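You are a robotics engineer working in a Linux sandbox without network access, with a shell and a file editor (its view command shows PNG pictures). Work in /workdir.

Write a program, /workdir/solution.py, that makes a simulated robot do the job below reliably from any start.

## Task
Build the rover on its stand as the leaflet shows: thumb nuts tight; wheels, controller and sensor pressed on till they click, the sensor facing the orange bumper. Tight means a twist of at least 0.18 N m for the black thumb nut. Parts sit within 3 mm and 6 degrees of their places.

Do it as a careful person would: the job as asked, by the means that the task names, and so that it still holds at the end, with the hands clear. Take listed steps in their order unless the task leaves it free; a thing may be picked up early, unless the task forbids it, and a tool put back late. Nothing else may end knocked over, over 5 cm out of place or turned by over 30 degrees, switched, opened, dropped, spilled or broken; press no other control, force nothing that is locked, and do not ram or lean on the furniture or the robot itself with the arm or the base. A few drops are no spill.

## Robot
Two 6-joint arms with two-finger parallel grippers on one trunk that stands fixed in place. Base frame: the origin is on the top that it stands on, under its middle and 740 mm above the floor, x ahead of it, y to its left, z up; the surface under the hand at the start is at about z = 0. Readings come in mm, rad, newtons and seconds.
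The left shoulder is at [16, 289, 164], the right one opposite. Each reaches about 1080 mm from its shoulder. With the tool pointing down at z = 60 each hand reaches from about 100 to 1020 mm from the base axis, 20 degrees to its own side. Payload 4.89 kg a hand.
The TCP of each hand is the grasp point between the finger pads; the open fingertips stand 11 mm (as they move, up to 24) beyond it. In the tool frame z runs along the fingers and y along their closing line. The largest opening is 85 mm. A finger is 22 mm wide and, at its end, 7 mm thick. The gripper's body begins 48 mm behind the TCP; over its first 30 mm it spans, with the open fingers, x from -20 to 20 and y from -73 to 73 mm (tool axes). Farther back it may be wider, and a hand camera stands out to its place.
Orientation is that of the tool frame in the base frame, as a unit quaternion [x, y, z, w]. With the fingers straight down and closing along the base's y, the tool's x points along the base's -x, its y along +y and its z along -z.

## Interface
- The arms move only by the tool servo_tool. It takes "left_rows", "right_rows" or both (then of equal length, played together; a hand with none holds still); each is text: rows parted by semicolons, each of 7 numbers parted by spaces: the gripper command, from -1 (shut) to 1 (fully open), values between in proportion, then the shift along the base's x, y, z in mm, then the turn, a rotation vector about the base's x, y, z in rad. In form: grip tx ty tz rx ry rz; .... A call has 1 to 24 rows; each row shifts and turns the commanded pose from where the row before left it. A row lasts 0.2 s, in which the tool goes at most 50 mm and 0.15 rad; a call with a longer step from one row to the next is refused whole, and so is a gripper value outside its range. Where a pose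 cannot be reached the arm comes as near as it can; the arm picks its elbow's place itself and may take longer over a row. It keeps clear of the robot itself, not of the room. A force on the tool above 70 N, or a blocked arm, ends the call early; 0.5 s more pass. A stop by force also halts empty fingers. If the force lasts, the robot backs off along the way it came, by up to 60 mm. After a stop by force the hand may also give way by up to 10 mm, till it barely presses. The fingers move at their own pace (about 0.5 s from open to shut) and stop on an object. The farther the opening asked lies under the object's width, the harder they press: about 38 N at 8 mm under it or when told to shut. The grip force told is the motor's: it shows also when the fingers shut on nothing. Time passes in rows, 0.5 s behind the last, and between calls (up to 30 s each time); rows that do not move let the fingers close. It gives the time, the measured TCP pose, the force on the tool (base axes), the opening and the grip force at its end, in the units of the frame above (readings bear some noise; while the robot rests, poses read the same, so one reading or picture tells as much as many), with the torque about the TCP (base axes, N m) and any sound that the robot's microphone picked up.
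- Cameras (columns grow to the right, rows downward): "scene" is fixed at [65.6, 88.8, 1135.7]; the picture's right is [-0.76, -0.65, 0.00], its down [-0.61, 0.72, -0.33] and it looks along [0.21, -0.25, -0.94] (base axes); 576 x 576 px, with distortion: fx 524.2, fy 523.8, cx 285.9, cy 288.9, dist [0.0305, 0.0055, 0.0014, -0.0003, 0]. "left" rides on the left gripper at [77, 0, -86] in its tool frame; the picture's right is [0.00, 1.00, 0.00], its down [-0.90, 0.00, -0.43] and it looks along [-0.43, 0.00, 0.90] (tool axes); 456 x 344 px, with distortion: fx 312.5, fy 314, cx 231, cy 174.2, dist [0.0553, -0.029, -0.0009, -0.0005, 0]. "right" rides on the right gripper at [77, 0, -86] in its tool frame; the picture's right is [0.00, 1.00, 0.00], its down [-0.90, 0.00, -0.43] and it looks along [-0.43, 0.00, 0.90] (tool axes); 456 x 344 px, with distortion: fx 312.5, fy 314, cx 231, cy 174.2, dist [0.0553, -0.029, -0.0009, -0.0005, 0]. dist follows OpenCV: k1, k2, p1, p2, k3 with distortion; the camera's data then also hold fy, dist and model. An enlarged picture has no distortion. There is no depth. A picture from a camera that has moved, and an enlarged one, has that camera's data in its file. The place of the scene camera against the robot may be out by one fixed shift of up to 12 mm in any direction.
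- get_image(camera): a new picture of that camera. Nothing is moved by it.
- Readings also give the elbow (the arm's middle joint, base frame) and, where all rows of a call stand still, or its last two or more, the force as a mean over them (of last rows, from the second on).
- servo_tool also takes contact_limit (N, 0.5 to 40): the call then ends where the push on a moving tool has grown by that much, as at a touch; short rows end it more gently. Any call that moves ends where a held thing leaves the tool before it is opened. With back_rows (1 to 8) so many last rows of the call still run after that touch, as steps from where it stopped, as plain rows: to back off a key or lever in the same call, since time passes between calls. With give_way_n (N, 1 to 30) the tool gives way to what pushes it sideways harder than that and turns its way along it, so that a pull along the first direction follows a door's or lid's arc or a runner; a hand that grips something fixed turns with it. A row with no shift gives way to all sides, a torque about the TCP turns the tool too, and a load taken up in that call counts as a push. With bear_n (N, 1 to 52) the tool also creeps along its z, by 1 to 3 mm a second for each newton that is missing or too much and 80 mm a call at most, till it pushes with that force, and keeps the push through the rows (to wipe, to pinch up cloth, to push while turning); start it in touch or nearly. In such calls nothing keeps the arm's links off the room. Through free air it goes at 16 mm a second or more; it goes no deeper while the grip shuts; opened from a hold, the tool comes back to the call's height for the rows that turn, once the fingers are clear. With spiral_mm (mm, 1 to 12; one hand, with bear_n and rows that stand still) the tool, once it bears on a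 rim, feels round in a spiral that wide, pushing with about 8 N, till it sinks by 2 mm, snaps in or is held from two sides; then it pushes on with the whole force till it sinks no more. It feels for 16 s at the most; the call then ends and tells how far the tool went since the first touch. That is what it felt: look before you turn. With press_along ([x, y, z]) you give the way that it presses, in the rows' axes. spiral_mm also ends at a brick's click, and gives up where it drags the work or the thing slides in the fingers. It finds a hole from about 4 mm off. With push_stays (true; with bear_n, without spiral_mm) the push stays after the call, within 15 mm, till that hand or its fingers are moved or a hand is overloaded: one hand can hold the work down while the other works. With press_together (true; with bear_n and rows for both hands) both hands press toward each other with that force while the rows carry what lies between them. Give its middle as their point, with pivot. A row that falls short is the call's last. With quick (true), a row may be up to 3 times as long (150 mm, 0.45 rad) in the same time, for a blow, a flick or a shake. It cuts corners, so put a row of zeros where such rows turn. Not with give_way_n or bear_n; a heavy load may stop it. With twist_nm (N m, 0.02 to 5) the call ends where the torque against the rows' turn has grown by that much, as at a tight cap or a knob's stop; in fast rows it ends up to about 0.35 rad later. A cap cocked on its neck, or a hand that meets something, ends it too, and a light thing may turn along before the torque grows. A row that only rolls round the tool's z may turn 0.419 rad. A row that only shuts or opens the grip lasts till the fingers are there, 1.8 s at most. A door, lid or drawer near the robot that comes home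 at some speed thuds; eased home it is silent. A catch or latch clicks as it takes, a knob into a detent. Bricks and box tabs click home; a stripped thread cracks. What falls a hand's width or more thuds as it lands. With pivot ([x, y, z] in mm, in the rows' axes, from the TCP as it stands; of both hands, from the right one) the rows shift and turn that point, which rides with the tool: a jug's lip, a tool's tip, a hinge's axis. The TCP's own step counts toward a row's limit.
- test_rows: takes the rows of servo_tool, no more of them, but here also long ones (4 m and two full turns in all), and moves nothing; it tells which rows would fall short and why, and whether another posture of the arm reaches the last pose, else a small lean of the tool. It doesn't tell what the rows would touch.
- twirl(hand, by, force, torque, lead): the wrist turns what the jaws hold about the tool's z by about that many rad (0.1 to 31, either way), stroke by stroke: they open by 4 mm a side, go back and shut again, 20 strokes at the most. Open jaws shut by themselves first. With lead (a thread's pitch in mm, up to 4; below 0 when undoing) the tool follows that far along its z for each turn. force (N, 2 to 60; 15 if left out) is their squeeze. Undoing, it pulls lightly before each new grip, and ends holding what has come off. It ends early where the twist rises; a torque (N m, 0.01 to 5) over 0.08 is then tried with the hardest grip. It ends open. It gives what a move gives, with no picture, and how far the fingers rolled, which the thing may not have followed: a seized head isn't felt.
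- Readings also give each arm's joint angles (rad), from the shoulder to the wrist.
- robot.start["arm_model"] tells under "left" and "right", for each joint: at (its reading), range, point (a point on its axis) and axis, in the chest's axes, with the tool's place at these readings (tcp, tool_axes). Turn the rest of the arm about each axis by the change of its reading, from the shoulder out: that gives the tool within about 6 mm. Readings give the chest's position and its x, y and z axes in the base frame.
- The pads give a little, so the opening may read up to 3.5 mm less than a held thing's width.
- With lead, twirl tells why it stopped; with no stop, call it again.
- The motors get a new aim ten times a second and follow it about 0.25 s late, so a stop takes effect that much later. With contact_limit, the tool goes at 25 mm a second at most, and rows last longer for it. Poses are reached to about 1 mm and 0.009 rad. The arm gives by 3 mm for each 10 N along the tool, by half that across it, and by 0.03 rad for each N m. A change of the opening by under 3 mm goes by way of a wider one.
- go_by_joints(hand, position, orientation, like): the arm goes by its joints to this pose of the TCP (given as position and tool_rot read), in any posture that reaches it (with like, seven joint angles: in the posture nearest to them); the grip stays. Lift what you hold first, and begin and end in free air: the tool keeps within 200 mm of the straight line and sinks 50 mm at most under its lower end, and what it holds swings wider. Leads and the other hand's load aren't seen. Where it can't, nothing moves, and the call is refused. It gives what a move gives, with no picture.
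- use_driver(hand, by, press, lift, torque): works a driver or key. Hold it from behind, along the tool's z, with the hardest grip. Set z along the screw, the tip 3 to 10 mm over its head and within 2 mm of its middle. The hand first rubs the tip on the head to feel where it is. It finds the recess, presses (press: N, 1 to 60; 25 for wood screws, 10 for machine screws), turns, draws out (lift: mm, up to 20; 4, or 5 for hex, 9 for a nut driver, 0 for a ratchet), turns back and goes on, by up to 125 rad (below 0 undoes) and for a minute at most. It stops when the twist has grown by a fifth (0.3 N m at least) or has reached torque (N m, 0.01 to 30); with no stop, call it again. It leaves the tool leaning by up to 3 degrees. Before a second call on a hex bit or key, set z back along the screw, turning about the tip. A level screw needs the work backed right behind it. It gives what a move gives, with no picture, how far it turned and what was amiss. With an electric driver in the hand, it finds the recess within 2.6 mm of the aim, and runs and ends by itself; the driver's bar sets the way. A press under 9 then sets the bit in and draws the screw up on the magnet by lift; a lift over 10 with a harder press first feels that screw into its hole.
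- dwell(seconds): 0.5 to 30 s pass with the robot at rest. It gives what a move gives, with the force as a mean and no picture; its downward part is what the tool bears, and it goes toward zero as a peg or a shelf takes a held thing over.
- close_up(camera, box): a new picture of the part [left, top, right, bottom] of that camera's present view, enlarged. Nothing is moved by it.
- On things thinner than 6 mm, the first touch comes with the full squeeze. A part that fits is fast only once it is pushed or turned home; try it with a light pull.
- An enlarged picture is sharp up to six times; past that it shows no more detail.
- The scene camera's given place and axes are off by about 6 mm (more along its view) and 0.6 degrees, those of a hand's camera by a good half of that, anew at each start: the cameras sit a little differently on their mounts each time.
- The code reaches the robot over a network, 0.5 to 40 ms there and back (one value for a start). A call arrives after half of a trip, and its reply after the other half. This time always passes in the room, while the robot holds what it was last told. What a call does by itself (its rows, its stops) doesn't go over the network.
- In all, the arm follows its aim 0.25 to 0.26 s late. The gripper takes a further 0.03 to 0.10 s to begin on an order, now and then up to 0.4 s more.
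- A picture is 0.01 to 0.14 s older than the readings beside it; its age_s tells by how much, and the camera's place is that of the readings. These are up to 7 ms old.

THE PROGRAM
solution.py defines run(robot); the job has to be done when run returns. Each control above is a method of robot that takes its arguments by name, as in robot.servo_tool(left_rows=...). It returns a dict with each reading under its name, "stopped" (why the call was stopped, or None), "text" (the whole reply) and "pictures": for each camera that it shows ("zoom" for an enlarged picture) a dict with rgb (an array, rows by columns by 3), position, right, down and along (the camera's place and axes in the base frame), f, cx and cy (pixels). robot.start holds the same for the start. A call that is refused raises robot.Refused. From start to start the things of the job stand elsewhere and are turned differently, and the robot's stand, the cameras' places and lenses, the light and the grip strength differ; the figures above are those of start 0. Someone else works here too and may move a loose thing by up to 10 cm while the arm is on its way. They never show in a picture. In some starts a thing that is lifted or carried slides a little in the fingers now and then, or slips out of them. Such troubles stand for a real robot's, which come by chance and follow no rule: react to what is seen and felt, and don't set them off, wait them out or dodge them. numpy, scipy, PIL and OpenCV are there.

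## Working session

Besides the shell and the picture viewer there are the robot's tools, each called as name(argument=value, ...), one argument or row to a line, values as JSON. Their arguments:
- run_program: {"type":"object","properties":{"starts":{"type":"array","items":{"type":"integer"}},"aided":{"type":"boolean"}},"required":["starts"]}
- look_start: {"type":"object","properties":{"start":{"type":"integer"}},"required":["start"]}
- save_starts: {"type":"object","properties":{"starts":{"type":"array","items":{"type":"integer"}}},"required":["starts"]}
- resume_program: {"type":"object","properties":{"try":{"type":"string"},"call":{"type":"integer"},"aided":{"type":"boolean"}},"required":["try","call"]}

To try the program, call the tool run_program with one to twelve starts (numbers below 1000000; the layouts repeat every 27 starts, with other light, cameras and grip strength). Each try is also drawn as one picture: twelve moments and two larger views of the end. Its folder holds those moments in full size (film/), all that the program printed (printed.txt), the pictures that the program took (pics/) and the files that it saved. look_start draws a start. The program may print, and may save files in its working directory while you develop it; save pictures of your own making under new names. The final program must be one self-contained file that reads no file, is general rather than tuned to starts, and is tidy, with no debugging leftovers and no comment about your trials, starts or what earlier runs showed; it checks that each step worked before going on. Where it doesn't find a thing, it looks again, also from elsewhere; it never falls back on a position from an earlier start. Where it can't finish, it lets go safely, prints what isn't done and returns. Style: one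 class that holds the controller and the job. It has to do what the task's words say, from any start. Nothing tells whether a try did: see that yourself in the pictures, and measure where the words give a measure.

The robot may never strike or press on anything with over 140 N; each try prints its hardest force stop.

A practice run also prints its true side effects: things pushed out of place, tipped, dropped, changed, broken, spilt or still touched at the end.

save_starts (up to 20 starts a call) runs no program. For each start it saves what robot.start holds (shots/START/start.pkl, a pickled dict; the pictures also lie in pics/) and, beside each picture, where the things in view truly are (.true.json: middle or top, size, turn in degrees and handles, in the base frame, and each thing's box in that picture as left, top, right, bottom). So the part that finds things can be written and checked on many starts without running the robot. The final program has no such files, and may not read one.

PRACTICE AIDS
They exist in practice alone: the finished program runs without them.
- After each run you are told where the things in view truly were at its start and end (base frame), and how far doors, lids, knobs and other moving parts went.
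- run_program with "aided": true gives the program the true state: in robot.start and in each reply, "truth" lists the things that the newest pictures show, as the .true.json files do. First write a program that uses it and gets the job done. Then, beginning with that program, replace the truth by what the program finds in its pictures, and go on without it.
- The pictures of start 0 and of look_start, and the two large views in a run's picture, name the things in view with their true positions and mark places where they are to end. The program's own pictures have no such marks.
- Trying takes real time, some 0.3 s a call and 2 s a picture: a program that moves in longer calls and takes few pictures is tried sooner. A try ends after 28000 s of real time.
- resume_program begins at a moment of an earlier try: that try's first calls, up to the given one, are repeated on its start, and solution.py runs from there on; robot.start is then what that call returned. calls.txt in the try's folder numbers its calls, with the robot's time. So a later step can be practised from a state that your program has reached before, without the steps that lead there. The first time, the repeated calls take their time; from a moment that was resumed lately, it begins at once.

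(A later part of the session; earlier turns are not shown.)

```bash
cd /workdir && cat src/d_ctrl.py
```

```text
# ---------------------------------------------------------------- the robot and the job

CELL = 5.0
GROUND = np.concatenate([pixel_grid(np.arange(-150, 800, CELL), np.arange(-750, 750, CELL)),
                         np.zeros((300, 190, 1))], -1)
# How far ahead and to the side parts are looked for, and how far the hands may go.
WORK_AREA = (620.0, 560.0)
HAND_LIMITS = (640.0, 660.0)
CLUTTER_HEIGHT = 280.0
LOOSE_HEIGHT = 62.0
FULL_FRAME = (0, 0, 456, 344)
# How well a part must be seen to count as surely known; a mounted one ranks above all that is seen.
SURE, MOUNTED = 0.74, 2.0
LOOK_BACK = 85.0
# The point on the chassis that the camera looks at, its distance, and the tool's yaw and pitch.
CALIBRATION_VIEWS = [(0, 0, 270, 50, 10), (30, -80, 250, 0, 0), (20, 90, 260, 0, 30), (-60, 0, 230, -70, 25),
                     (70, 0, 240, -90, -20), (0, 0, 260, -135, 5), (0, 0, 300, -60, 15), (0, 0, 330, 20, -15),
                     (0, 0, 250, -110, 30)]


def cells(points):
    """The index of the ground cells under the points."""
    index = np.round((points[..., :2] - GROUND[0, 0, :2]) / CELL).astype(int)
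    return index[..., 1].clip(0, GROUND.shape[0] - 1), index[..., 0].clip(0, GROUND.shape[1] - 1)


def cheapest_path(cost, start, end):
    """Closely spaced points on a smooth path over the ground that keeps a map of costs low."""
    cost = cost[::2, ::2]
    ids = np.arange(cost.size).reshape(cost.shape)
    pairs = ((ids[:, :-1], ids[:, 1:], 1), (ids[:-1], ids[1:], 1),
             (ids[:-1, :-1], ids[1:, 1:], 1.41), (ids[1:, :-1], ids[:-1, 1:], 1.41))
    a, b = (np.concatenate([pair[k].ravel() for pair in pairs]) for k in (0, 1))
    lengths = np.concatenate([np.full(pair[0].size, pair[2]) for pair in pairs])
    graph = sparse.coo_matrix((lengths * (cost.flat[a] + cost.flat[b]), (a, b)), (cost.size, cost.size))
    first, last = (ids[tuple(index // 2 for index in cells(point))] for point in (start, end))
    onward = dijkstra(graph, directed=False, indices=last, return_predecessors=True)[1]
    nodes = [first]
    while nodes[-1] != last:
        nodes.append(onward[nodes[-1]])
    corners = np.array([start, *GROUND[::2, ::2].reshape(-1, 3)[nodes[1:-1]], end]) * (1, 1, 0)
    smooth = ndimage.gaussian_filter1d(np.pad(corners, ((8, 8), (0, 0)), "reflect", reflect_type="odd"), 2, axis=0)
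    return resample(smooth[8:-8], np.arange(len(corners)), max(40, len(corners)))


def resample(values, marks, count):
    """The rows of values at count places that are evenly spaced along their rising marks."""
    places = np.linspace(marks[0], marks[-1], count)
    return np.column_stack([np.interp(places, marks, column) for column in values.T])


class RoverBuilder:
    """Controls both arms and does the job."""

    def __init__(self, robot):
        self.robot = robot
        self.reading = robot.start
        self.bases = {hand: np.array(robot.start["arm_model"][hand]["point"][0]) * (1, 1, 0) for hand in HANDS}
        self.aim = {hand: self.read_pose(hand) for hand in HANDS}
        self.opening = {hand: OPEN for hand in HANDS}
        self.adrift = set(HANDS)
        self.parked = set()
        self.correction = {hand: np.eye(4) for hand in HANDS}
        self.mat_colours = {hand: [] for hand in HANDS}
        self.chassis = None
        self.chassis_by_hand = {}
        self.parts = []
        self.lost = []
        self.racks = []
        self.held = None
        self.sounds = []
        self.failed_grips = []
        self.laid = []
        self.ground_seen = np.zeros(GROUND.shape[:2], bool)
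        self.ground_free = np.zeros(GROUND.shape[:2], bool)
        self.clutter = np.full(GROUND.shape[:2], -np.inf)
        self.seats = leaflet()

    # ------------------------------------------------------------ moving

    def read_pose(self, hand):
        turn = Rotation.from_quat(self.reading[f"{hand}_tool_rot"]).as_rotvec()
        return pose(self.reading[f"{hand}_position"], np.degrees(turn))

    def rows(self, hand, poses, start):
        grip = np.clip(self.opening[hand] / (OPEN / 2) - 1, -1, 1)
        steps = [np.r_[grip, b[:3, 3] - a[:3, 3], np.radians(turn_between(a, b))]
                 for a, b in zip([start] + poses, poses)]
        return {f"{hand}_rows": ";".join(" ".join(f"{value:.5f}" for value in step) for step in steps)}

    def take(self, reading):
        self.reading = reading
        self.sounds += re.findall(r"heard: (.*)", reading["text"])

    def lose_track(self, hand):
        """Notes that the commanded pose is no longer known exactly; the next picture will tell it."""
        self.aim[hand] = self.read_pose(hand)
        self.adrift.add(hand)

    def follow(self, hand, poses, **options):
        """Moves the tool through closely spaced poses; tells whether it got to the last one."""
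        self.parked.discard(hand)
        for first in range(0, len(poses), 24):
            batch = poses[first:first + 24]
            self.take(self.robot.servo_tool(**self.rows(hand, batch, self.aim[hand]), **options))
            self.aim[hand] = batch[-1]
            if self.reading["stopped"] or length(self.read_pose(hand)[:3, 3] - batch[-1][:3, 3]) > 15:
                self.lose_track(hand)
                return False
        return True

    def arm_bearing(self, hand, tools):
        """The direction of the arm's plane, and the wrist's place as seen from the arm's base."""
        wrist = (tools[..., :3, 3] - WRIST_LENGTH * tools[..., :3, 2] - self.bases[hand]) * (1, 1, 0)
        offset = HANDS[hand] * np.arcsin(WRIST_OFFSET / np.maximum(length(wrist), WRIST_OFFSET))
        return np.degrees(np.arctan2(wrist[..., 1], wrist[..., 0]) + offset), wrist

    def roll(self, hand, tools):
        """About how far the arm's last joint is turned in these tool poses."""
        x, z = tools[..., :3, 0], tools[..., :3, 2]
        upright = -(x + x[..., 2:] / np.maximum(1 - z[..., 2:], 1e-6) * z)
        return wrap(np.degrees(np.arctan2(upright[..., 1], upright[..., 0])) - self.arm_bearing(hand, tools)[0])

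    def blend(self, hand, start, end, stations, step):
        """Poses through stations (x, y, z and the share of the turn that is done), a row apart each.

        The tool turns the way that the arm's last joint allows.
        """
        (lean0, roll0), (lean1, roll1) = ((swing(-Z, tool[:3, 2]), self.roll(hand, tool)) for tool in (start, end))

        def poses_at(places):
            tools = np.tile(np.eye(4), (len(places), 1, 1))
            leans = Rotation.from_rotvec(np.radians(lean0 + places[:, 3:] * (lean1 - lean0)))
            tools[:, :3, 3], tools[:, :3, :3] = places[:, :3], leans.as_matrix()
            yaws = roll0 + places[:, 3] * (roll1 - roll0) + self.arm_bearing(hand, tools @ DOWN)[0]
            turns = leans * Rotation.from_rotvec(np.outer(np.radians(yaws), Z))
            tools[:, :3, :3] = turns.as_matrix()
            return tools @ DOWN, np.degrees((turns[1:] * turns[:-1].inv()).magnitude())

        fine = resample(stations, np.arange(len(stations)), 8 * len(stations) + 50)
        effort = np.maximum(length(np.diff(fine[:, :3], axis=0)) / step, poses_at(fine)[1] / 7.8) + 1e-9
        return list(poses_at(resample(fine, np.r_[0, effort.cumsum()], int(effort.sum() + 2)))[0][1:])

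    def line(self, hand, start, end, step=30.0):
        return self.blend(hand, start, end, np.array([[*start[:3, 3], 0], [*end[:3, 3], 1]]), step)

    def move(self, hand, end, step=30.0, **options):
        return self.follow(hand, self.line(hand, self.aim[hand], end, step), **options)

    def set_fingers(self, hand, opening):
        self.opening[hand] = opening
        self.follow(hand, [self.aim[hand]])
        return self.reading[f"{hand}_opening"]

    def rest(self, seconds=0.5):
        self.take(self.robot.dwell(seconds=seconds))

    def headroom(self, hand, tools):
        """About how far the arm stays from folding up and from meeting its own shoulder or the mast."""
        bearing, side = np.radians(self.arm_bearing(hand, tools)[0]), HANDS[hand]
        inward = side * np.stack([np.sin(bearing), -np.cos(bearing), 0 * bearing], -1)
        foot, shoulder = self.bases[hand], self.bases[hand] + SHOULDER_HEIGHT * Z
        wrist = tools[..., :3, 3] - WRIST_LENGTH * tools[..., :3, 2]
        forearm_end = wrist + side * WRIST_LINK * unit(np.cross(tools[..., :3, 2], inward)) - WRIST_OFFSET * inward
        margins = [length(forearm_end - shoulder) - 160, 790 - length(forearm_end - shoulder),
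                   from_segment(0 * Z, foot, forearm_end * (1, 1, 0)) - 160]
        for point, radius in HAND_BALLS:
            centre = tools[..., :3, :3] @ point + tools[..., :3, 3]
            margins += [from_segment(centre, shoulder, shoulder + WRIST_OFFSET * inward) - radius - 103,
                        from_segment(centre, foot, shoulder) - radius - 103, length(centre[..., :2]) - radius - 60]
        return np.min(margins, 0)

    def strain(self, hand, tools):
        """A cost for how awkward tool poses are for an arm."""
        roll, room = self.roll(hand, tools), self.headroom(hand, tools)
        lean = np.degrees(np.arccos(np.clip(-tools[..., 2, 2], -1, 1)))
        crossing = np.maximum(0, -HANDS[hand] * tools[..., 1, 3] - 130) / 40
        cost = 0.04 * lean + (roll / 200) ** 2 + np.maximum(0, 15 - room) / 5 + crossing
        wrist = tools[..., :3, 3] - WRIST_LENGTH * tools[..., :3, 2]
        outside = (np.maximum(abs(wrist), abs(tools[..., :3, 3]))[..., :2] > HAND_LIMITS).any(-1)
        return np.where((abs(roll) > 165) | (room < -35) | (lean > 62) | outside, np.inf, cost)

    def intrusion(self, points):
        """How deep points reach into the space over large things that are not part of the kit."""
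        return (self.clutter[cells(points[points[:, 2] < CLUTTER_HEIGHT])]).max(initial=0)

    def route(self, hand, start, end, load=None, direct=True):
        """Poses that lead from start to end, over the parts and round the clutter.

        load holds points, in the tool's frame, of what the hand carries. A load goes slowly and
        low. Unless it is direct, the route keeps to bare mat where it can.
        """
        empty = load is None
        tops = np.full(GROUND.shape[:2], 0.0 if not empty else LOOSE_HEIGHT if self.chassis is not None else 130.0)
        if self.chassis is not None:
            spots = skin(self.solids(), 5)
            np.maximum.at(tops, cells(spots), spots[:, 2])
        size = 0 if empty else length(load[:, :2]).max()
        awkward = (np.maximum(0, 310 - length(GROUND - self.bases[hand])) / 12 + np.maximum(0, 220 - length(GROUND)) / 12
                   + np.maximum(0, self.clutter + max(size, 90) + 15) / 15 * (min(start[2, 3], end[2, 3]) < 300))
        upright = np.tile(DOWN, GROUND.shape[:2] + (1, 1))
        upright[..., :3, 3] = GROUND + 150 * Z
        awkward += np.clip(20 - self.headroom(hand, upright), 0, 80) / 10
        if not direct:
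            awkward += ndimage.maximum_filter(tops, int(2 * (size + 15) / CELL)) / 14
        path = cheapest_path(1 + awkward, start[:3, 3], end[:3, 3])
        freedom = np.cumsum(1 / (0.3 + awkward[cells(path)]) ** 2)
        share = (freedom - freedom[0]) / (freedom[-1] - freedom[0])
        path[:, 2] = np.linspace(start[2, 3], end[2, 3], len(path)) if empty else 0
        points = hand_points(OPEN if empty else round(self.opening[hand] + 12))[::3]
        points = points if empty else np.r_[points, load[::2]]
        tops = ndimage.maximum_filter(tops, 7) + 11
        turns = [start] + self.blend(hand, start, end, np.c_[path, share], 8)
        lifts = [max(0, (tops[cells(spots)] - spots[:, 2]).max()) for spots in (carry(tool, points) for tool in turns)]
        places = np.array([tool[:3, 3] for tool in turns])
        nearest = length(path[:, None, :2] - places[None, :, :2])
        heights = (places[:, 2] + lifts - np.maximum(nearest - 8, 0))[:, 1:].max(1)
        path[:, 2] = np.maximum(path[:, 2], heights)
        stations = np.r_[[[*start[:3, 3], 0]], np.c_[path, share], [[*end[:3, 3], 1]]]
        return self.blend(hand, start, end, stations, 38 if empty else 22)

    def reachable(self, hand, poses):
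        """Asks the robot whether the arm gets through the poses, from where it stands now."""
        picks = np.unique(np.linspace(0, len(poses) - 1, 24).round().astype(int))
        try:
            reply = self.robot.test_rows(**self.rows(hand, [poses[k] for k in picks], self.aim[hand]))
        except self.robot.Refused:
            return False
        return "fall short" not in reply["text"]

    def make_way(self, hand):
        """Parks the other arm."""
        for other in set(HANDS) - self.parked - {hand}:
            self.park(other)

    def park(self, hand):
        self.opening[hand] = OPEN
        self.travel(hand, pointing(45 * HANDS[hand], 0, (360, 600 * HANDS[hand], 340)))
        self.parked.add(hand)

    def travel(self, hand, end):
        return self.follow(hand, self.route(hand, self.aim[hand], end))

    def visit(self, hand, end):
        """Takes the empty hand to a pose for a look, if it can get there."""
        self.make_way(hand)
        poses = self.route(hand, self.aim[hand], end)
        if not self.reachable(hand, poses):
            return False
        self.opening[hand] = OPEN
        return self.follow(hand, poses + [end] * 2)

    # ------------------------------------------------------------ looking

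    def solids(self, without=None):
        """Everything known on the table, in the base frame."""
        things = [solid for part in self.parts if part is not without and part is not self.held
                  for solid in placed(SHAPES[part.kind], self.pose_of(part))]
        return things + self.racks + (placed(CHASSIS + STAND, self.chassis) if self.chassis is not None else [])

    def pose_of(self, part):
        return part.pose if part.seat is None else self.chassis @ part.seat.where

    def picture(self, hand, points=None, margin=12.0):
        """A picture by the hand's camera, enlarged round the given points; None if they are out of view."""
        frame = FULL_FRAME
        if points is not None:
            whole = View(hand, None, self.aim[hand] @ CAMERA_MOUNT, 313.0, 231.0, 174.0, None, None)
            pixels = project(whole, points).clip(0, FULL_FRAME[2:])
            low, high = pixels.min(0), pixels.max(0)
            if (high - low).min() < 2:
                return None
            border = margin * whole.f / length(points.mean(0) - whole.camera[:3, 3]) + 4
            half = np.minimum(max(((high - low) / 2 + border) / (4, 3)).clip(10) * np.array([4, 3]), (228, 172))
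            middle = ((low + high) / 2).clip(half, FULL_FRAME[2:] - half)
            frame = np.r_[middle - half, middle + half]
        shot = self.robot.close_up(camera=hand, box=[int(value) for value in frame])["pictures"]["zoom"]
        camera = np.eye(4)
        camera[:3, :3] = Rotation.from_matrix(np.array([shot["right"], shot["down"], shot["along"]]).T).as_matrix()
< truncated lines 281-297 >
..."
        return self.picture(hand, carry(self.aim[hand], [(-9, -9, 20), (9, 9, 20)])).tool

    def among_things(self, view, without=None):
        """The view with all that is known to stand in the way."""
        return view._replace(blockers=view.blockers + self.bulk(SURE, without))

    def find_chassis(self, view):
        """The chassis' pose in a view, or None."""
        postures = [pose(PLATE_HEIGHT * Z, yaw * Z) for yaw in range(0, 360, 10)]
        for pixel in spot_marks(view, "chassis", cover(view, view.blockers))[:4]:
            guess = best_matches(view, "chassis", pixel, postures, 130)[0].pose
            fit = fit_pose([view], CHASSIS, guess, (10, 10, 5, 0.2, 0.2, 5), (10, 7, 4, 2, 1.5))
            if fit.agreement > 0.55 and fit.shown > 0.5:
                return fit.pose
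        return None

    def calibrate(self, hand):
        """Looks at the chassis from several sides to learn the true place of the hand's camera."""
        side, views, guesses = HANDS[hand], [], []
        for x, y, reach, yaw, pitch in CALIBRATION_VIEWS:
            target = carry(self.chassis, (x, y * side, 0))
            if len(views) < 6 and self.visit(hand, aimed(target, reach, side * yaw, pitch)):
                self.rest()
                view = self.picture(hand)
                pixel = project(view, self.chassis[:3, 3])
                guess = match(view, "chassis", pixel, [shifted(self.chassis, -self.chassis[:3, 3] * (1, 1, 0))], 20)
                fits = [fit_pose([view], CHASSIS, start, (6, 6, 6, 0.5, 0.5, 2), reaches)
                        for start in (guess[0].pose, self.chassis) for reaches in ((6, 4, 2, 1.2), (3, 3, 2, 1.2))]
                fit = max(fits, key=lambda each: each.agreement)
                if fit.agreement > 0.65:
                    views.append(view)
                    guesses.append(fit.pose)
        if len(views) < 4:
            return False
        correction, self.chassis, misfit = fit_camera(views, guesses)
        self.chassis_by_hand[hand] = self.chassis
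        self.correction[hand] = self.correction[hand] @ correction
        return misfit < 0.3

    def postures(self, kind, ups, floor):
        """The poses in which a part may lie at the origin; a wheel may stand in a rack."""
        return [resting(kind, up, yaw, floor + (6 if kind == "wheel" and abs(up[2]) < 0.1 else 0))
                for up in ups for yaw in ((0,) if KINDS[kind].round and abs(up[2]) > 0.99 else range(0, 360, 15))]

    def identify(self, view, kind, pixel, ups, floor=0.0):
        """Fits a part that lies flat near a pixel."""
        size, fits = max(4.0, KINDS[kind].radius / 6), [Fit(None)]
        postures = self.postures(kind, ups, floor)
        for _, share, guess in best_matches(view, kind, pixel, postures, max(8, 0.9 * KINDS[kind].radius))[:3]:
            if share > 0.1:
                fits.append(fit_pose([view], SHAPES[kind], guess, (5, 5, 0.3, 0.3, 0.3, 10), (size, size, 2.5, 1.5, 1)))
        return max(fits, key=quality)

    def missing(self, kind, least=0.0):
        """How many parts of a kind have not been seen at least that well."""
        return KINDS[kind].count - sum(part.kind == kind and part.quality >= least for part in self.parts)

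    def scan(self, hand):
        """Looks for parts that lie as usual and are not yet surely known, from where the hand stands."""
        whole = self.picture(hand)
        for kind in (kind for kind in list(KINDS)[1:] if self.missing(kind, SURE)):
            hidden = cover(whole, whole.blockers + self.bulk(SURE))
            for pixel in spot_marks(whole, kind, hidden)[:14]:
                fit = self.identify(self.among_things(whole), kind, pixel, KINDS[kind].ups)
                if quality(fit) < 0.4 or self.occupied(kind, fit.pose, self.bulk(SURE)):
                    continue
                close = self.picture(hand, carry(fit.pose, SKINS[kind]))
                if close is not None:
                    close = self.among_things(close)
                    fit = self.identify(close, kind, project(close, fit.pose[:3, 3]), KINDS[kind].ups)
                    if fit.pose is not None:
                        self.add_part(kind, likeliest([close], kind, fit))
                if not self.missing(kind, SURE):
                    break
        return whole

    def suspects(self, view, kind):
        """Yields the points at which a view shows a kind's paints where nothing known has them.

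        With each comes the height of what lies under it.
        """
        paints = set(KINDS[kind].marks) | ({"plate", None} if "black" in KINDS[kind].marks else set())
        known = [solid for solid in self.solids() if solid.paint in paints and solid.half.max() > 3]
        eye, middle = view.camera[:3, 3], resting(kind, KINDS[kind].ups[0])[2, 3]
        for pixel in spot_marks(view, kind, cover(view, view.blockers + known))[:20]:
            way = rays(view, [pixel])
            floor = eye[2] + way[0, 2] * depths(self.bulk(), eye, way).min()
            floor = floor if floor > PLATE_HEIGHT - 3 else 0.0
            point = on_level(view, pixel, floor + middle)
            near_mat = ndimage.maximum_filter(self.ground_free, 21)[cells(point)] or floor > 0
            if (near_mat and self.clutter[cells(point)] < 0 and (abs(point[:2]) < WORK_AREA).all() and way[0, 2] < 0
                    and min(length((point - base)[:2]) for base in [0 * Z, *self.bases.values()]) > 75):
                yield point, floor

    def weigh(self, hand, kind, point, floor):
        """Rates a suspect by one enlarged picture; gives the rating and where its middle seems to be."""
        view = self.picture(hand, point + length(SKINS[kind]).max() * np.array(ALL_AXES), 25)
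        if view is None:
            return 0.0, point
        fit = self.identify(self.among_things(view), kind, project(view, point), STABLE_UPS[kind], floor)
        newly_there = floor > 0 or self.ground_free[cells(point)]
        return quality(fit) + 0.25 * newly_there, fit.pose[:3, 3] if quality(fit) > 0.45 else point

    def look_round(self, point, reach):
        """Yields the hand each time that its camera looks at a point from another side."""
        sides = [(hand, yaw, pitch, aimed(point, reach, yaw, pitch))
                 for hand in HANDS for yaw in range(0, 360, 30) for pitch in (-15, 0, 25, 50)]
        costs = np.array([self.strain(hand, tool) - 0.02 * abs(pitch) + 0.01 * length(turn_between(self.aim[hand], tool))
                          + self.intrusion(carry(tool, hand_points(OPEN))) / 2 + 2 * (hand in self.parked)
                          + self.in_shadow(tool, point) for hand, _, pitch, tool in sides])
        looks = np.array([(tool @ CAMERA_MOUNT)[:3, 2] for *_, tool in sides])
        for _ in range(10):
            best = costs.argmin()
            if costs[best] > 40:
                return
            hand, tool = sides[best][0], sides[best][3]
            costs += 6 * (looks @ looks[best] > np.cos(np.radians(24)))
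            costs[best] = np.inf
            if self.visit(hand, tool):
                costs += [0 if other == hand else 3 for other, *_ in sides]
                yield hand

    def in_shadow(self, tool, point):
        """A cost for known things that hide a point from the camera."""
        eye = carry(tool, CAMERA_MOUNT[:3, 3])
        sight = point + 8 * np.array(ALL_AXES) - eye
        return 8 * (depths(self.bulk(), eye, unit(sight)).min(0) < length(sight) - 12).mean()

    def examine(self, kind, point):
        """Looks closely at a point from three sides for a part in any pose."""
        views, size = [], length(SKINS[kind]).max()
        for hand in self.look_round(point, 190 + size):
            self.rest()
            view = self.picture(hand, point + size * np.array(ALL_AXES), 26)
            views += [self.among_things(view)] if view else []
            if len(views) == 3:
                break
        fits = [fit for fit in locate(views, kind, point) if self.supported(kind, fit.pose)] if len(views) > 1 else []
        if fits:
            fit = likeliest(views, kind, fits[0])
            self.trace_locate(views, kind, fit)
            self.add_part(kind, fit._replace(pose=levelled(kind, fit.pose)))

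    def supported(self, kind, where):
        """Whether a part in this pose would rest on the mat, in a rack or on something known."""
        points = carry(where, SKINS[kind])
        lowest = points[:, 2].min()
        return lowest > -2.5 and (lowest < (12 if kind == "wheel" else 2.5) or distance_to(points, self.solids()) < 2.5)

    def search(self, kind, near=None):
        """Looks for one more part of a kind, round a point first and then everywhere; tells whether one is found."""
        def stations():
            if near is not None:
                yield from islice(self.look_round(near * (1, 1, 0) + 20 * Z, 330), 3)
            for hand in sorted(HANDS, key=lambda name: name in self.parked):
                yield from (hand for tool in self.lookouts(hand) if self.visit(hand, tool))
            yield from islice(self.look_round(self.chassis[:3, 3], 300), 6)

        def fresh(point):
            return all(length((point - other)[:2]) > 18 for other in tried)

        def found_among(rated):
            for _, point in sorted(rated, key=lambda each: -each[0]):
                if fresh(point):
                    tried.append(point)
                    self.examine(kind, point)
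                    if self.missing(kind, SURE) < unsure:
                        return True
            return False

        tried, doubtful, missing, unsure = [], [], self.missing(kind), self.missing(kind, SURE)
        for hand in stations():
            leads = [lead for lead in self.suspects(self.picture(hand), kind) if fresh(lead[0])]
            if near is not None:
                leads.sort(key=lambda lead: length((lead[0] - near)[:2]))
            rated = [self.weigh(hand, kind, *lead) for lead in leads[:5]]
            doubtful += rated
            if found_among([each for each in rated if each[0] > 0.75]):
                return True
        doubtful = sorted((each for each in doubtful if fresh(each[1])), key=lambda each: -each[0])
        return found_among(doubtful[:8]) or self.missing(kind) < missing

    def find_lost(self):
        """Looks for the parts that have fallen or were moved."""
        while self.lost:
            kind, near = self.lost.pop(0)
            if self.missing(kind):
                self.search(kind, near)

    def bulk(self, least=0.0, without=None):
        """The larger solids and labels of the chassis and of the parts that were seen at least that well."""
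        things = [solid for part in self.parts if part.quality >= least and part is not without and part is not self.held
                  for solid in placed(SHAPES[part.kind], self.pose_of(part))]
        return [solid for solid in things + placed(CHASSIS + STAND, self.chassis) if np.median(solid.half) > 10 or solid.half.min() > 1.6]

    @staticmethod
    def occupied(kind, where, solids):
        """Whether a part in this pose would lie inside one of the solids."""
        return distance_to(carry(where, 0.6 * SKINS[kind][::4]), solids) < -1.0

    def add_part(self, kind, fit):
        """Takes a find in, unless something that is better known takes up its place."""
        part = SimpleNamespace(kind=kind, pose=fit.pose, quality=quality(fit), seat=None)
        in_seat = any(self.begun(part, seat) for seat in self.seats if seat.kind == kind and seat.part is None)
        rivals = [other for other in self.parts
                  if other.seat is None and self.occupied(kind, fit.pose, placed(SHAPES[other.kind], other.pose))]
        if (part.quality < 0.55 or (self.occupied(kind, fit.pose, self.bulk(MOUNTED)) and not in_seat)
                or any(part.quality < min(SURE, other.quality) for other in rivals)):
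            return
        for other in rivals:
            self.forget(other)
            if other.quality >= SURE:
                self.lost.append((other.kind, other.pose[:3, 3]))
        self.parts.append(part)
        if self.missing(kind) < 0:
            self.forget(min(self.loose(kind), key=lambda each: each.quality))
        if kind == "wheel" and 31 < fit.pose[2, 3] < 37 and abs(fit.pose[2, 2]) < 0.2:
            self.racks += placed(RACK, axes(unit(fit.pose[:3, 2] * (1, 1, 0)), Z, fit.pose[:3, 3] * (1, 1, 0)))

    def forget(self, part):
        self.parts = [other for other in self.parts if other is not part]

    def map_ground(self, view):
        """Notes where the bare mat shows; large areas where it never does are clutter."""
        pixels = project(view, GROUND)
        shown = sample(cover(view, view.blockers), pixels) < 0.01
        self.ground_seen |= shown
        self.ground_free |= shown & (sample(likeness(tones(cv2.blur(view.rgb, (3, 3))), "mat"), pixels) > 0.6)
        known = np.zeros_like(shown)
        known[cells(skin(self.solids(), 4))] = True
        other = self.ground_seen & ~self.ground_free & ~ndimage.binary_dilation(known, iterations=2)
        other = ndimage.binary_opening(ndimage.binary_closing(other, np.ones((4, 4))), np.ones((10, 10)))
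        other = ndimage.binary_closing(other, np.ones((15, 15)))
        other |= ~self.ground_seen & (GROUND[..., 0] > 500)
        self.clutter = CELL * (ndimage.distance_transform_edt(other) - ndimage.distance_transform_edt(~other))

    def lookouts(self, hand):
        side = HANDS[hand]
        return [shifted(tool, np.array([x, y * side, 440]) - carry(tool, CAMERA_MOUNT[:3, 3]))
                for x, y, yaw, pitch in ((240, 90, 0, 28), (420, 100, 0, 18), (400, 390, 0, 18), (240, 300, 0, 32))
                for tool in [pointing(yaw * side, pitch)]]

    def survey(self):
        """Finds the chassis, calibrates both cameras on it and finds the parts."""
        for hand in HANDS:
            self.move(hand, shifted(self.aim[hand], max(0, 350 - self.aim[hand][2, 3]) * Z))
        for hand in HANDS:
            for tool in self.lookouts(hand):
                if self.chassis is None and self.visit(hand, tool):
                    self.chassis = self.find_chassis(self.picture(hand))
            if self.chassis is None or not (self.calibrate(hand) or self.calibrate(hand)):
                return False
            for tool in self.lookouts(hand):
                if self.visit(hand, tool):
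                    self.map_ground(self.scan(hand))
        unsure = [part for part in self.parts if part.quality < SURE]
        self.parts = [part for part in self.parts if part.quality >= SURE]
        for part in unsure:
            self.examine(part.kind, part.pose[:3, 3])
        for kind in list(KINDS)[1:]:
            while self.missing(kind, SURE) and self.search(kind):
                pass
        for part in self.parts:
            self.ground_free |= length((GROUND - part.pose[:3, 3])[..., :2]) < length(SKINS[part.kind]).max() + 10
        return True
```

```bash
cd /workdir && sed -n 1,300p src/e_job.py
```

```text
    # ------------------------------------------------------------ planning

    def crowding(self, tool, width, solids, gaps):
        """A cost for how near the hand comes to things, and the widest of the finger gaps that fits."""
        if carry(tool, hand_points(width))[:, 2].min() < 1.0:
            return np.inf, 0
        for rank, gap in enumerate(gaps):
            points = carry(tool, hand_points(min(width + gap, OPEN)))
            room = min(distance_to(points, solids), 6)
            if room > (2.0 if gap != gaps[-1] else 0.9):
                return 0.7 * rank + (6 - room) ** 2 / 10 + self.intrusion(points) / 8, min(width + gap, OPEN)
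        return np.inf, 0

    @staticmethod
    def falls(holds, tools):
        """How far over the mat a part must be let go to keep the fingers off it, and a cost for that."""
        falls = np.maximum(1.5 - lowest_point(holds, tools), 0)
        return falls, np.where(falls < 7, 0.5 * falls, np.inf)

    def plans(self, part, targets, way, accepts=None, tries=12):
        """Yields ways to take a part to one of the targets (pose, cost), the best first.

        A plan that the caller marks as refused at its "pick" or "place" end makes similar ones dearer.
        """
        holds = [hold for hold in grasps(part.kind) if -(part.pose @ hold.tool)[2, 2] > 0.45]
        holds = [hold for hold in holds if accepts is None or accepts(hold)]
        if not holds or not targets:
            return
        names, solids = list(HANDS), self.solids(without=part)
        tools = np.array([hold.tool for hold in holds])
        picks, places = part.pose @ tools, np.array([target for target, _ in targets]) @ tools[:, None]
        costs = np.array([self.strain(hand, picks)[:, None] + self.strain(hand, places) + 0.3 * (hand in self.parked)
                          for hand in names])
        costs += np.array([hold.cost for hold in holds])[:, None] + [cost for _, cost in targets]
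        falls, fall_costs = self.falls(holds, places)
        places[..., 2, 3] += falls
        costs += fall_costs
        for hand, tool in self.failed_grips:
            costs[names.index(hand)] += 3.0 * alike(picks, tool)[:, None]
        known = {}

        def crowding(tool, width, gaps):
            key = (np.round(tool * 100).astype(int).tobytes(), gaps)
            if key not in known:
                known[key] = self.crowding(tool, width, solids, gaps)
            return known[key]

        for _ in range(tries):
            best, least = SimpleNamespace(cost=np.inf), costs.min(2)
            for h, k in zip(*np.unravel_index(least.argsort(axis=None), least.shape)):
                if least[h, k] >= best.cost or len(known) > 8000:
                    break
                at_pick, opening = crowding(picks[k], holds[k].width, (14, 6))
                for t in costs[h, k].argsort():
                    if costs[h, k, t] + at_pick >= best.cost:
                        break
                    at_place, release = crowding(places[k, t], holds[k].width, (8, 4))
                    if costs[h, k, t] + at_pick + at_place < best.cost:
                        best = SimpleNamespace(
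                            cost=costs[h, k, t] + at_pick + at_place, hand=names[h], part=part, hold=tools[k],
                            grip=inverse(tools[k]), width=holds[k].width, opening=opening, release=release,
                            target=targets[t][0], fall=falls[k, t], way=way, refused=None, begun=False)
            if best.cost == np.inf:
                return
            yield best
            ends = picks[:, None] if best.refused == "pick" else places
            bad = (part.pose if best.refused == "pick" else best.target) @ best.hold
            costs[names.index(best.hand)] += 0.3 + 4.0 * alike(ends, bad)

    def first_reachable(self, plans):
        """The first plan that the arm can carry out, or None."""
        for plan in plans:
            hand, pick, place = plan.hand, plan.part.pose @ plan.hold, shifted(plan.target @ plan.hold, plan.fall * Z)
            self.make_way(hand)
            lookout, raised = backed(pick, LOOK_BACK), shifted(pick, 10 * Z)
            there = self.route(hand, self.aim[hand], lookout) + [pick] * 6 + [raised]
            if not self.reachable(hand, there):
                plan.refused = "pick"
            elif any(self.reachable(hand, there[::3] + route + [place] * 6 + [backed(place, 50)])
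                     for route in self.carrying_routes(plan, raised, shifted(place, -15 * plan.way))):
                return plan
            else:
                plan.refused = "place"
        return None

    def carrying_routes(self, plan, start, end):
        """Yields a route over bare mat and then a direct one."""
        for direct in (False, True):
            yield self.route(plan.hand, start, end, carry(plan.grip, SKINS[plan.part.kind]), direct)

    def way_out(self, plan, tool):
        """The sideways shift that frees a held part from under an overhang, so that it can be lifted."""
        points = np.r_[carry(plan.part.pose, SKINS[plan.part.kind]), carry(tool, hand_points(plan.width))]
        solids = self.solids(without=plan.part)
        needed = min(1.0, distance_to(points + 3 * Z, solids) - 0.3)

        def room(shift):
            stops = [shift / 2 + 3 * Z] + [shift + rise * Z for rise in range(3, 70, 6)]
            return min(distance_to(points + stop, solids) for stop in stops)

        shifts = [0 * Z] + [size * heading(a) for size in (8, 16, 28, 45) for a in range(0, 360, 45)]
        return next((shift for shift in shifts if room(shift) >= needed), 0 * Z)

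    def free_spots(self, part):
        """A few places on the mat, with their costs, where a part can be laid down and gripped again."""
        taken = (self.clutter > 0) | ~self.ground_seen
        taken[cells(skin(self.solids(without=part), 5))] = True
        taken |= distance(placed([box((0, 0, -PLATE_HEIGHT), (220, 190, 9))], self.chassis)[0], GROUND) < 0
        room = ndimage.distance_transform_edt(~taken) * CELL - length(SKINS[part.kind][:, :2]).max()
        reach = np.min([length(GROUND - base) for base in self.bases.values()], 0)
        cost = (np.maximum(0, 45 - room) / 6 + np.maximum(0, 330 - reach) / 15 + np.maximum(0, 200 - GROUND[..., 0]) / 15
                + length((GROUND - part.pose[:3, 3])[..., :2]) / 400)
        cost[room < 8] = np.inf
        spots = []
        while len(spots) < 4 and np.isfinite(cost.min()):
            best = np.unravel_index(cost.argmin(), cost.shape)
            spots.append((GROUND[best], cost[best]))
            cost[length(GROUND - GROUND[best]) < 80] = np.inf
        return spots

    def plan_regrasp(self, part):
        """A plan that lays a part down in the open, in a pose from which it is easily brought to its seat."""
        kind, spots = part.kind, self.free_spots(part)
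        if not spots:
            return None
        lying, costs = map(np.array, zip(*((shifted(resting(kind, up, yaw), spot), cost) for spot, cost in spots
                                           for up in STABLE_UPS[kind] for yaw in range(0, 360, 30))))
        costs += sum(6.0 * alike(lying, earlier) for earlier in self.laid + [part.pose])
        holds = [hold for hold in grasps(kind) if abs(hold.tool[:3, 1]).max() > 0.999]
        tools = lying @ np.array([hold.tool for hold in holds])[:, None]
        falls, fall_costs = self.falls(holds, tools)
        strains = np.array([self.strain(hand, tools) for hand in HANDS])
        taking = np.where(falls < 0.5, strains, np.inf) + np.array([hold.cost for hold in holds])[:, None] + 4
        to_go = np.array([0.0 if self.off_upright(kind, where[2, :3]) < 1 else 40.0 for where in lying])
        for _ in range(2):
            leaving = (strains + fall_costs + costs + to_go).min(2, keepdims=True)
            to_go = np.minimum(to_go, (taking + leaving).min((0, 1)))
        return self.first_reachable(self.plans(part, list(zip(lying, costs + to_go)), -Z))

    def off_upright(self, kind, up):
        """How far a part with this axis pointing up has to be tipped to go into the next seat of its kind."""
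        seat = next(seat for seat in self.seats if seat.kind == kind and seat.part is None)
        return angle(1, max(up @ target[2, :3] for target in same_poses(kind, seat.where)))

    def loose(self, kind):
        return [part for part in self.parts if part.kind == kind and part.seat is None]

    def begun(self, part, seat):
        """If a loose part stands in line with the seat and has entered it: its gap, and its pose when home."""
        way = self.chassis[:3, :3] @ seat.way
        home = min(same_poses(seat.kind, self.chassis @ seat.where), key=lambda each: length(turn_between(each, part.pose)))
        if KINDS[seat.kind].round:
            home = without_spin(home, part.pose)
        offset = (home - part.pose)[:3, 3]
        if length(np.cross(offset, way)) < 2.5 and offset @ way < seat.entry + 2 and length(turn_between(home, part.pose)) < 5:
            return offset @ way, home
        return None

    def plan_mounting(self, seat, parts):
        """A plan that takes one of the parts straight to the seat, or None."""
        targets = [(target, 0.0) for target in same_poses(seat.kind, self.chassis @ seat.where)]
        accepts = (lambda hold: hold.tool[2, 2] < -0.999) if seat.kind == "nut" else None
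        way = self.chassis[:3, :3] @ seat.way
        for part in parts:
            if self.begun(part, seat):
                plan = self.first_reachable(self.plans(part, [(self.begun(part, seat)[1], 0.0)], way, accepts))
                if plan:
                    plan.begun = True
                return plan
        options = [next(self.plans(part, targets, way, accepts), None) for part in parts]
        for option in sorted(filter(None, options), key=lambda plan: plan.cost):
            plan = self.first_reachable(self.plans(option.part, targets, way, accepts))
            if plan:
                return plan
        return None

    def plan_clearing(self, parts):
        """A plan that lays one of the parts down in the open, or else one that lies close to them."""
        def nearness(other):
            return min(length(other.pose[:3, 3] - part.pose[:3, 3]) for part in parts)

        neighbours = [other for other in self.parts if other.seat is None and 0 < nearness(other) < 120]
        parts = sorted(parts, key=lambda part: self.off_upright(part.kind, part.pose[2, :3]))
        for part in parts + sorted(neighbours, key=nearness):
            threaded = part.kind == "nut" and any(self.begun(part, seat) for seat in self.seats if seat.kind == "nut")
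            plan = None if threaded else self.plan_regrasp(part)
            if plan:
                return plan
        return None

    def in_the_way(self, seat):
        """The loose parts that lie on the chassis, or that would hinder the seat's wheel."""
        where, way = self.chassis @ seat.where, self.chassis[:3, :3] @ seat.way
        space = [solid for out in (0, 12) if seat.kind == "wheel"
                 for solid in placed(SHAPES[seat.kind], shifted(where, -out * way))]
        return [part for part in self.parts if part.seat is None and (
            part.pose[2, 3] > PLATE_HEIGHT and length(part.pose[:2, 3] - self.chassis[:2, 3]) < 125
            or any(distance_to(carry(part.pose, SKINS[part.kind]) + rise * Z, space) < 7.9 for rise in (0, 15, 30)))]

    # ------------------------------------------------------------ handling parts

    def sight(self, hand, part):
        """Measures a loose part anew; tells whether it still lies about where it did."""
        view = self.picture(hand, carry(part.pose, SKINS[part.kind]))
        if view is None:
            return False
        view = self.among_things(view, part)
        fit = max((fit_pose([view], SHAPES[part.kind], part.pose, (4, 4, 0.1, 0.1, 0.1, 4), reaches)
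                   for reaches in ((5, 3, 1.5, 0.8), (2, 1.5, 0.8))), key=quality)
        if KINDS[part.kind].round:
            fit = fit._replace(pose=without_spin(fit.pose, part.pose))
        fit = likeliest([view], part.kind, fit)
        self.trace("sight", view, part.kind, fit, part.pose)
        if fit.agreement < 0.62 or fit.shown < 0.25:
            return False
        part.pose = fit.pose
        return True

    def lose(self, hand, part, near):
        """Gives a part up as lost, takes the hand out of the way and looks for the part again."""
        print(f"A {part.kind} is not where it should be; looking for it.")
        self.held = None
        self.forget(part)
        self.lost.append((part.kind, near))
        self.move(hand, shifted(self.aim[hand], 50 * Z), 15)
        self.find_lost()

    def dropped(self, plan):
        """Whether the part has left the fingers."""
        return (abs(self.reading[f"{plan.hand}_opening"] - plan.width + 1) > 3
                or "left the tool" in str(self.reading["stopped"]))

    def holds(self, plan):
        """Whether the hand still holds the part; if not, the part is looked for."""
        if self.dropped(plan):
            self.lose(plan.hand, plan.part, carry(self.aim[plan.hand], plan.grip[:3, 3]))
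            return False
        return True

    def pick(self, plan):
        """Grips the plan's part; tells whether the hand then holds it."""
        hand, part, planned = plan.hand, plan.part, plan.part.pose
        self.opening[hand] = OPEN
        if not self.travel(hand, backed(planned @ plan.hold, LOOK_BACK)):
            self.failed_grips.append((hand, planned @ plan.hold))
            return False
        self.rest()
        if not self.sight(hand, part):
            self.failed_grips.append((hand, planned @ plan.hold))
            self.lose(hand, part, planned[:3, 3])
            return False
        tool = part.pose @ plan.hold
        cost, self.opening[hand] = self.crowding(tool, plan.width, self.solids(without=part), (14, 6))
        if cost == np.inf or length(turn_between(planned, part.pose)) > 10:
            self.opening[hand] = OPEN
            return False
        near, opening = backed(tool, 45), self.opening[hand]
        gripped = (self.follow(hand, self.line(hand, self.aim[hand], near, 15) + [near])
                   and self.move(hand, tool, 5, contact_limit=8))
        if gripped:
            tool = self.settle(hand, tool, tool[:3, 2], 1.2)
            self.set_fingers(hand, max(plan.width - 12, 0))
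            gripped = not self.dropped(plan)
        if not gripped:
            self.failed_grips.append((hand, tool))
            self.set_fingers(hand, opening)
            self.withdraw(hand, 50)
            self.lose(hand, part, part.pose[:3, 3])
            return False
        grip = inverse(tool) @ part.pose
        plan.grip = shifted(grip, (inverse(plan.hold) - grip)[1, 3] * Y)
        self.held = part
        return plan.begun or self.lift(plan, tool)

    def lift(self, plan, tool):
        """Gently frees a gripped part from where it lies; tells whether the hand then holds it."""
        hand, shift = plan.hand, self.way_out(plan, tool)
        for step in ([3 * Z, shift] if shift.any() else []) + [10 * Z]:
            self.move(hand, shifted(self.aim[hand], step), 4, contact_limit=6)
        return self.holds(plan)

    def withdraw(self, hand, by):
        self.move(hand, backed(self.aim[hand], by), 15)

    def release(self, plan):
        self.set_fingers(plan.hand, plan.release)
        self.held = None
        self.withdraw(plan.hand, 70)

    def settle(self, hand, goal, way, tolerance):
        """Nudges the tool till it truly stands on the line along way through the goal; gives its pose."""
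        for attempt in range(4):
            tool = self.true_pose(hand)
            miss, twist = goal[:3, 3] - tool[:3, 3], turn_between(tool, goal)
            on_line = length(np.cross(miss, way)) < tolerance + 0.1 * attempt
            if attempt == 3 or length(miss) > 8 or (on_line and length(miss) < 1.2 and length(twist) < 0.3):
                return tool
            gain = 1.0 if length(miss) > 1.5 else 0.6
            self.move(hand, shifted(turned(self.aim[hand], twist * (length(twist) > 0.2)), gain * miss))
```

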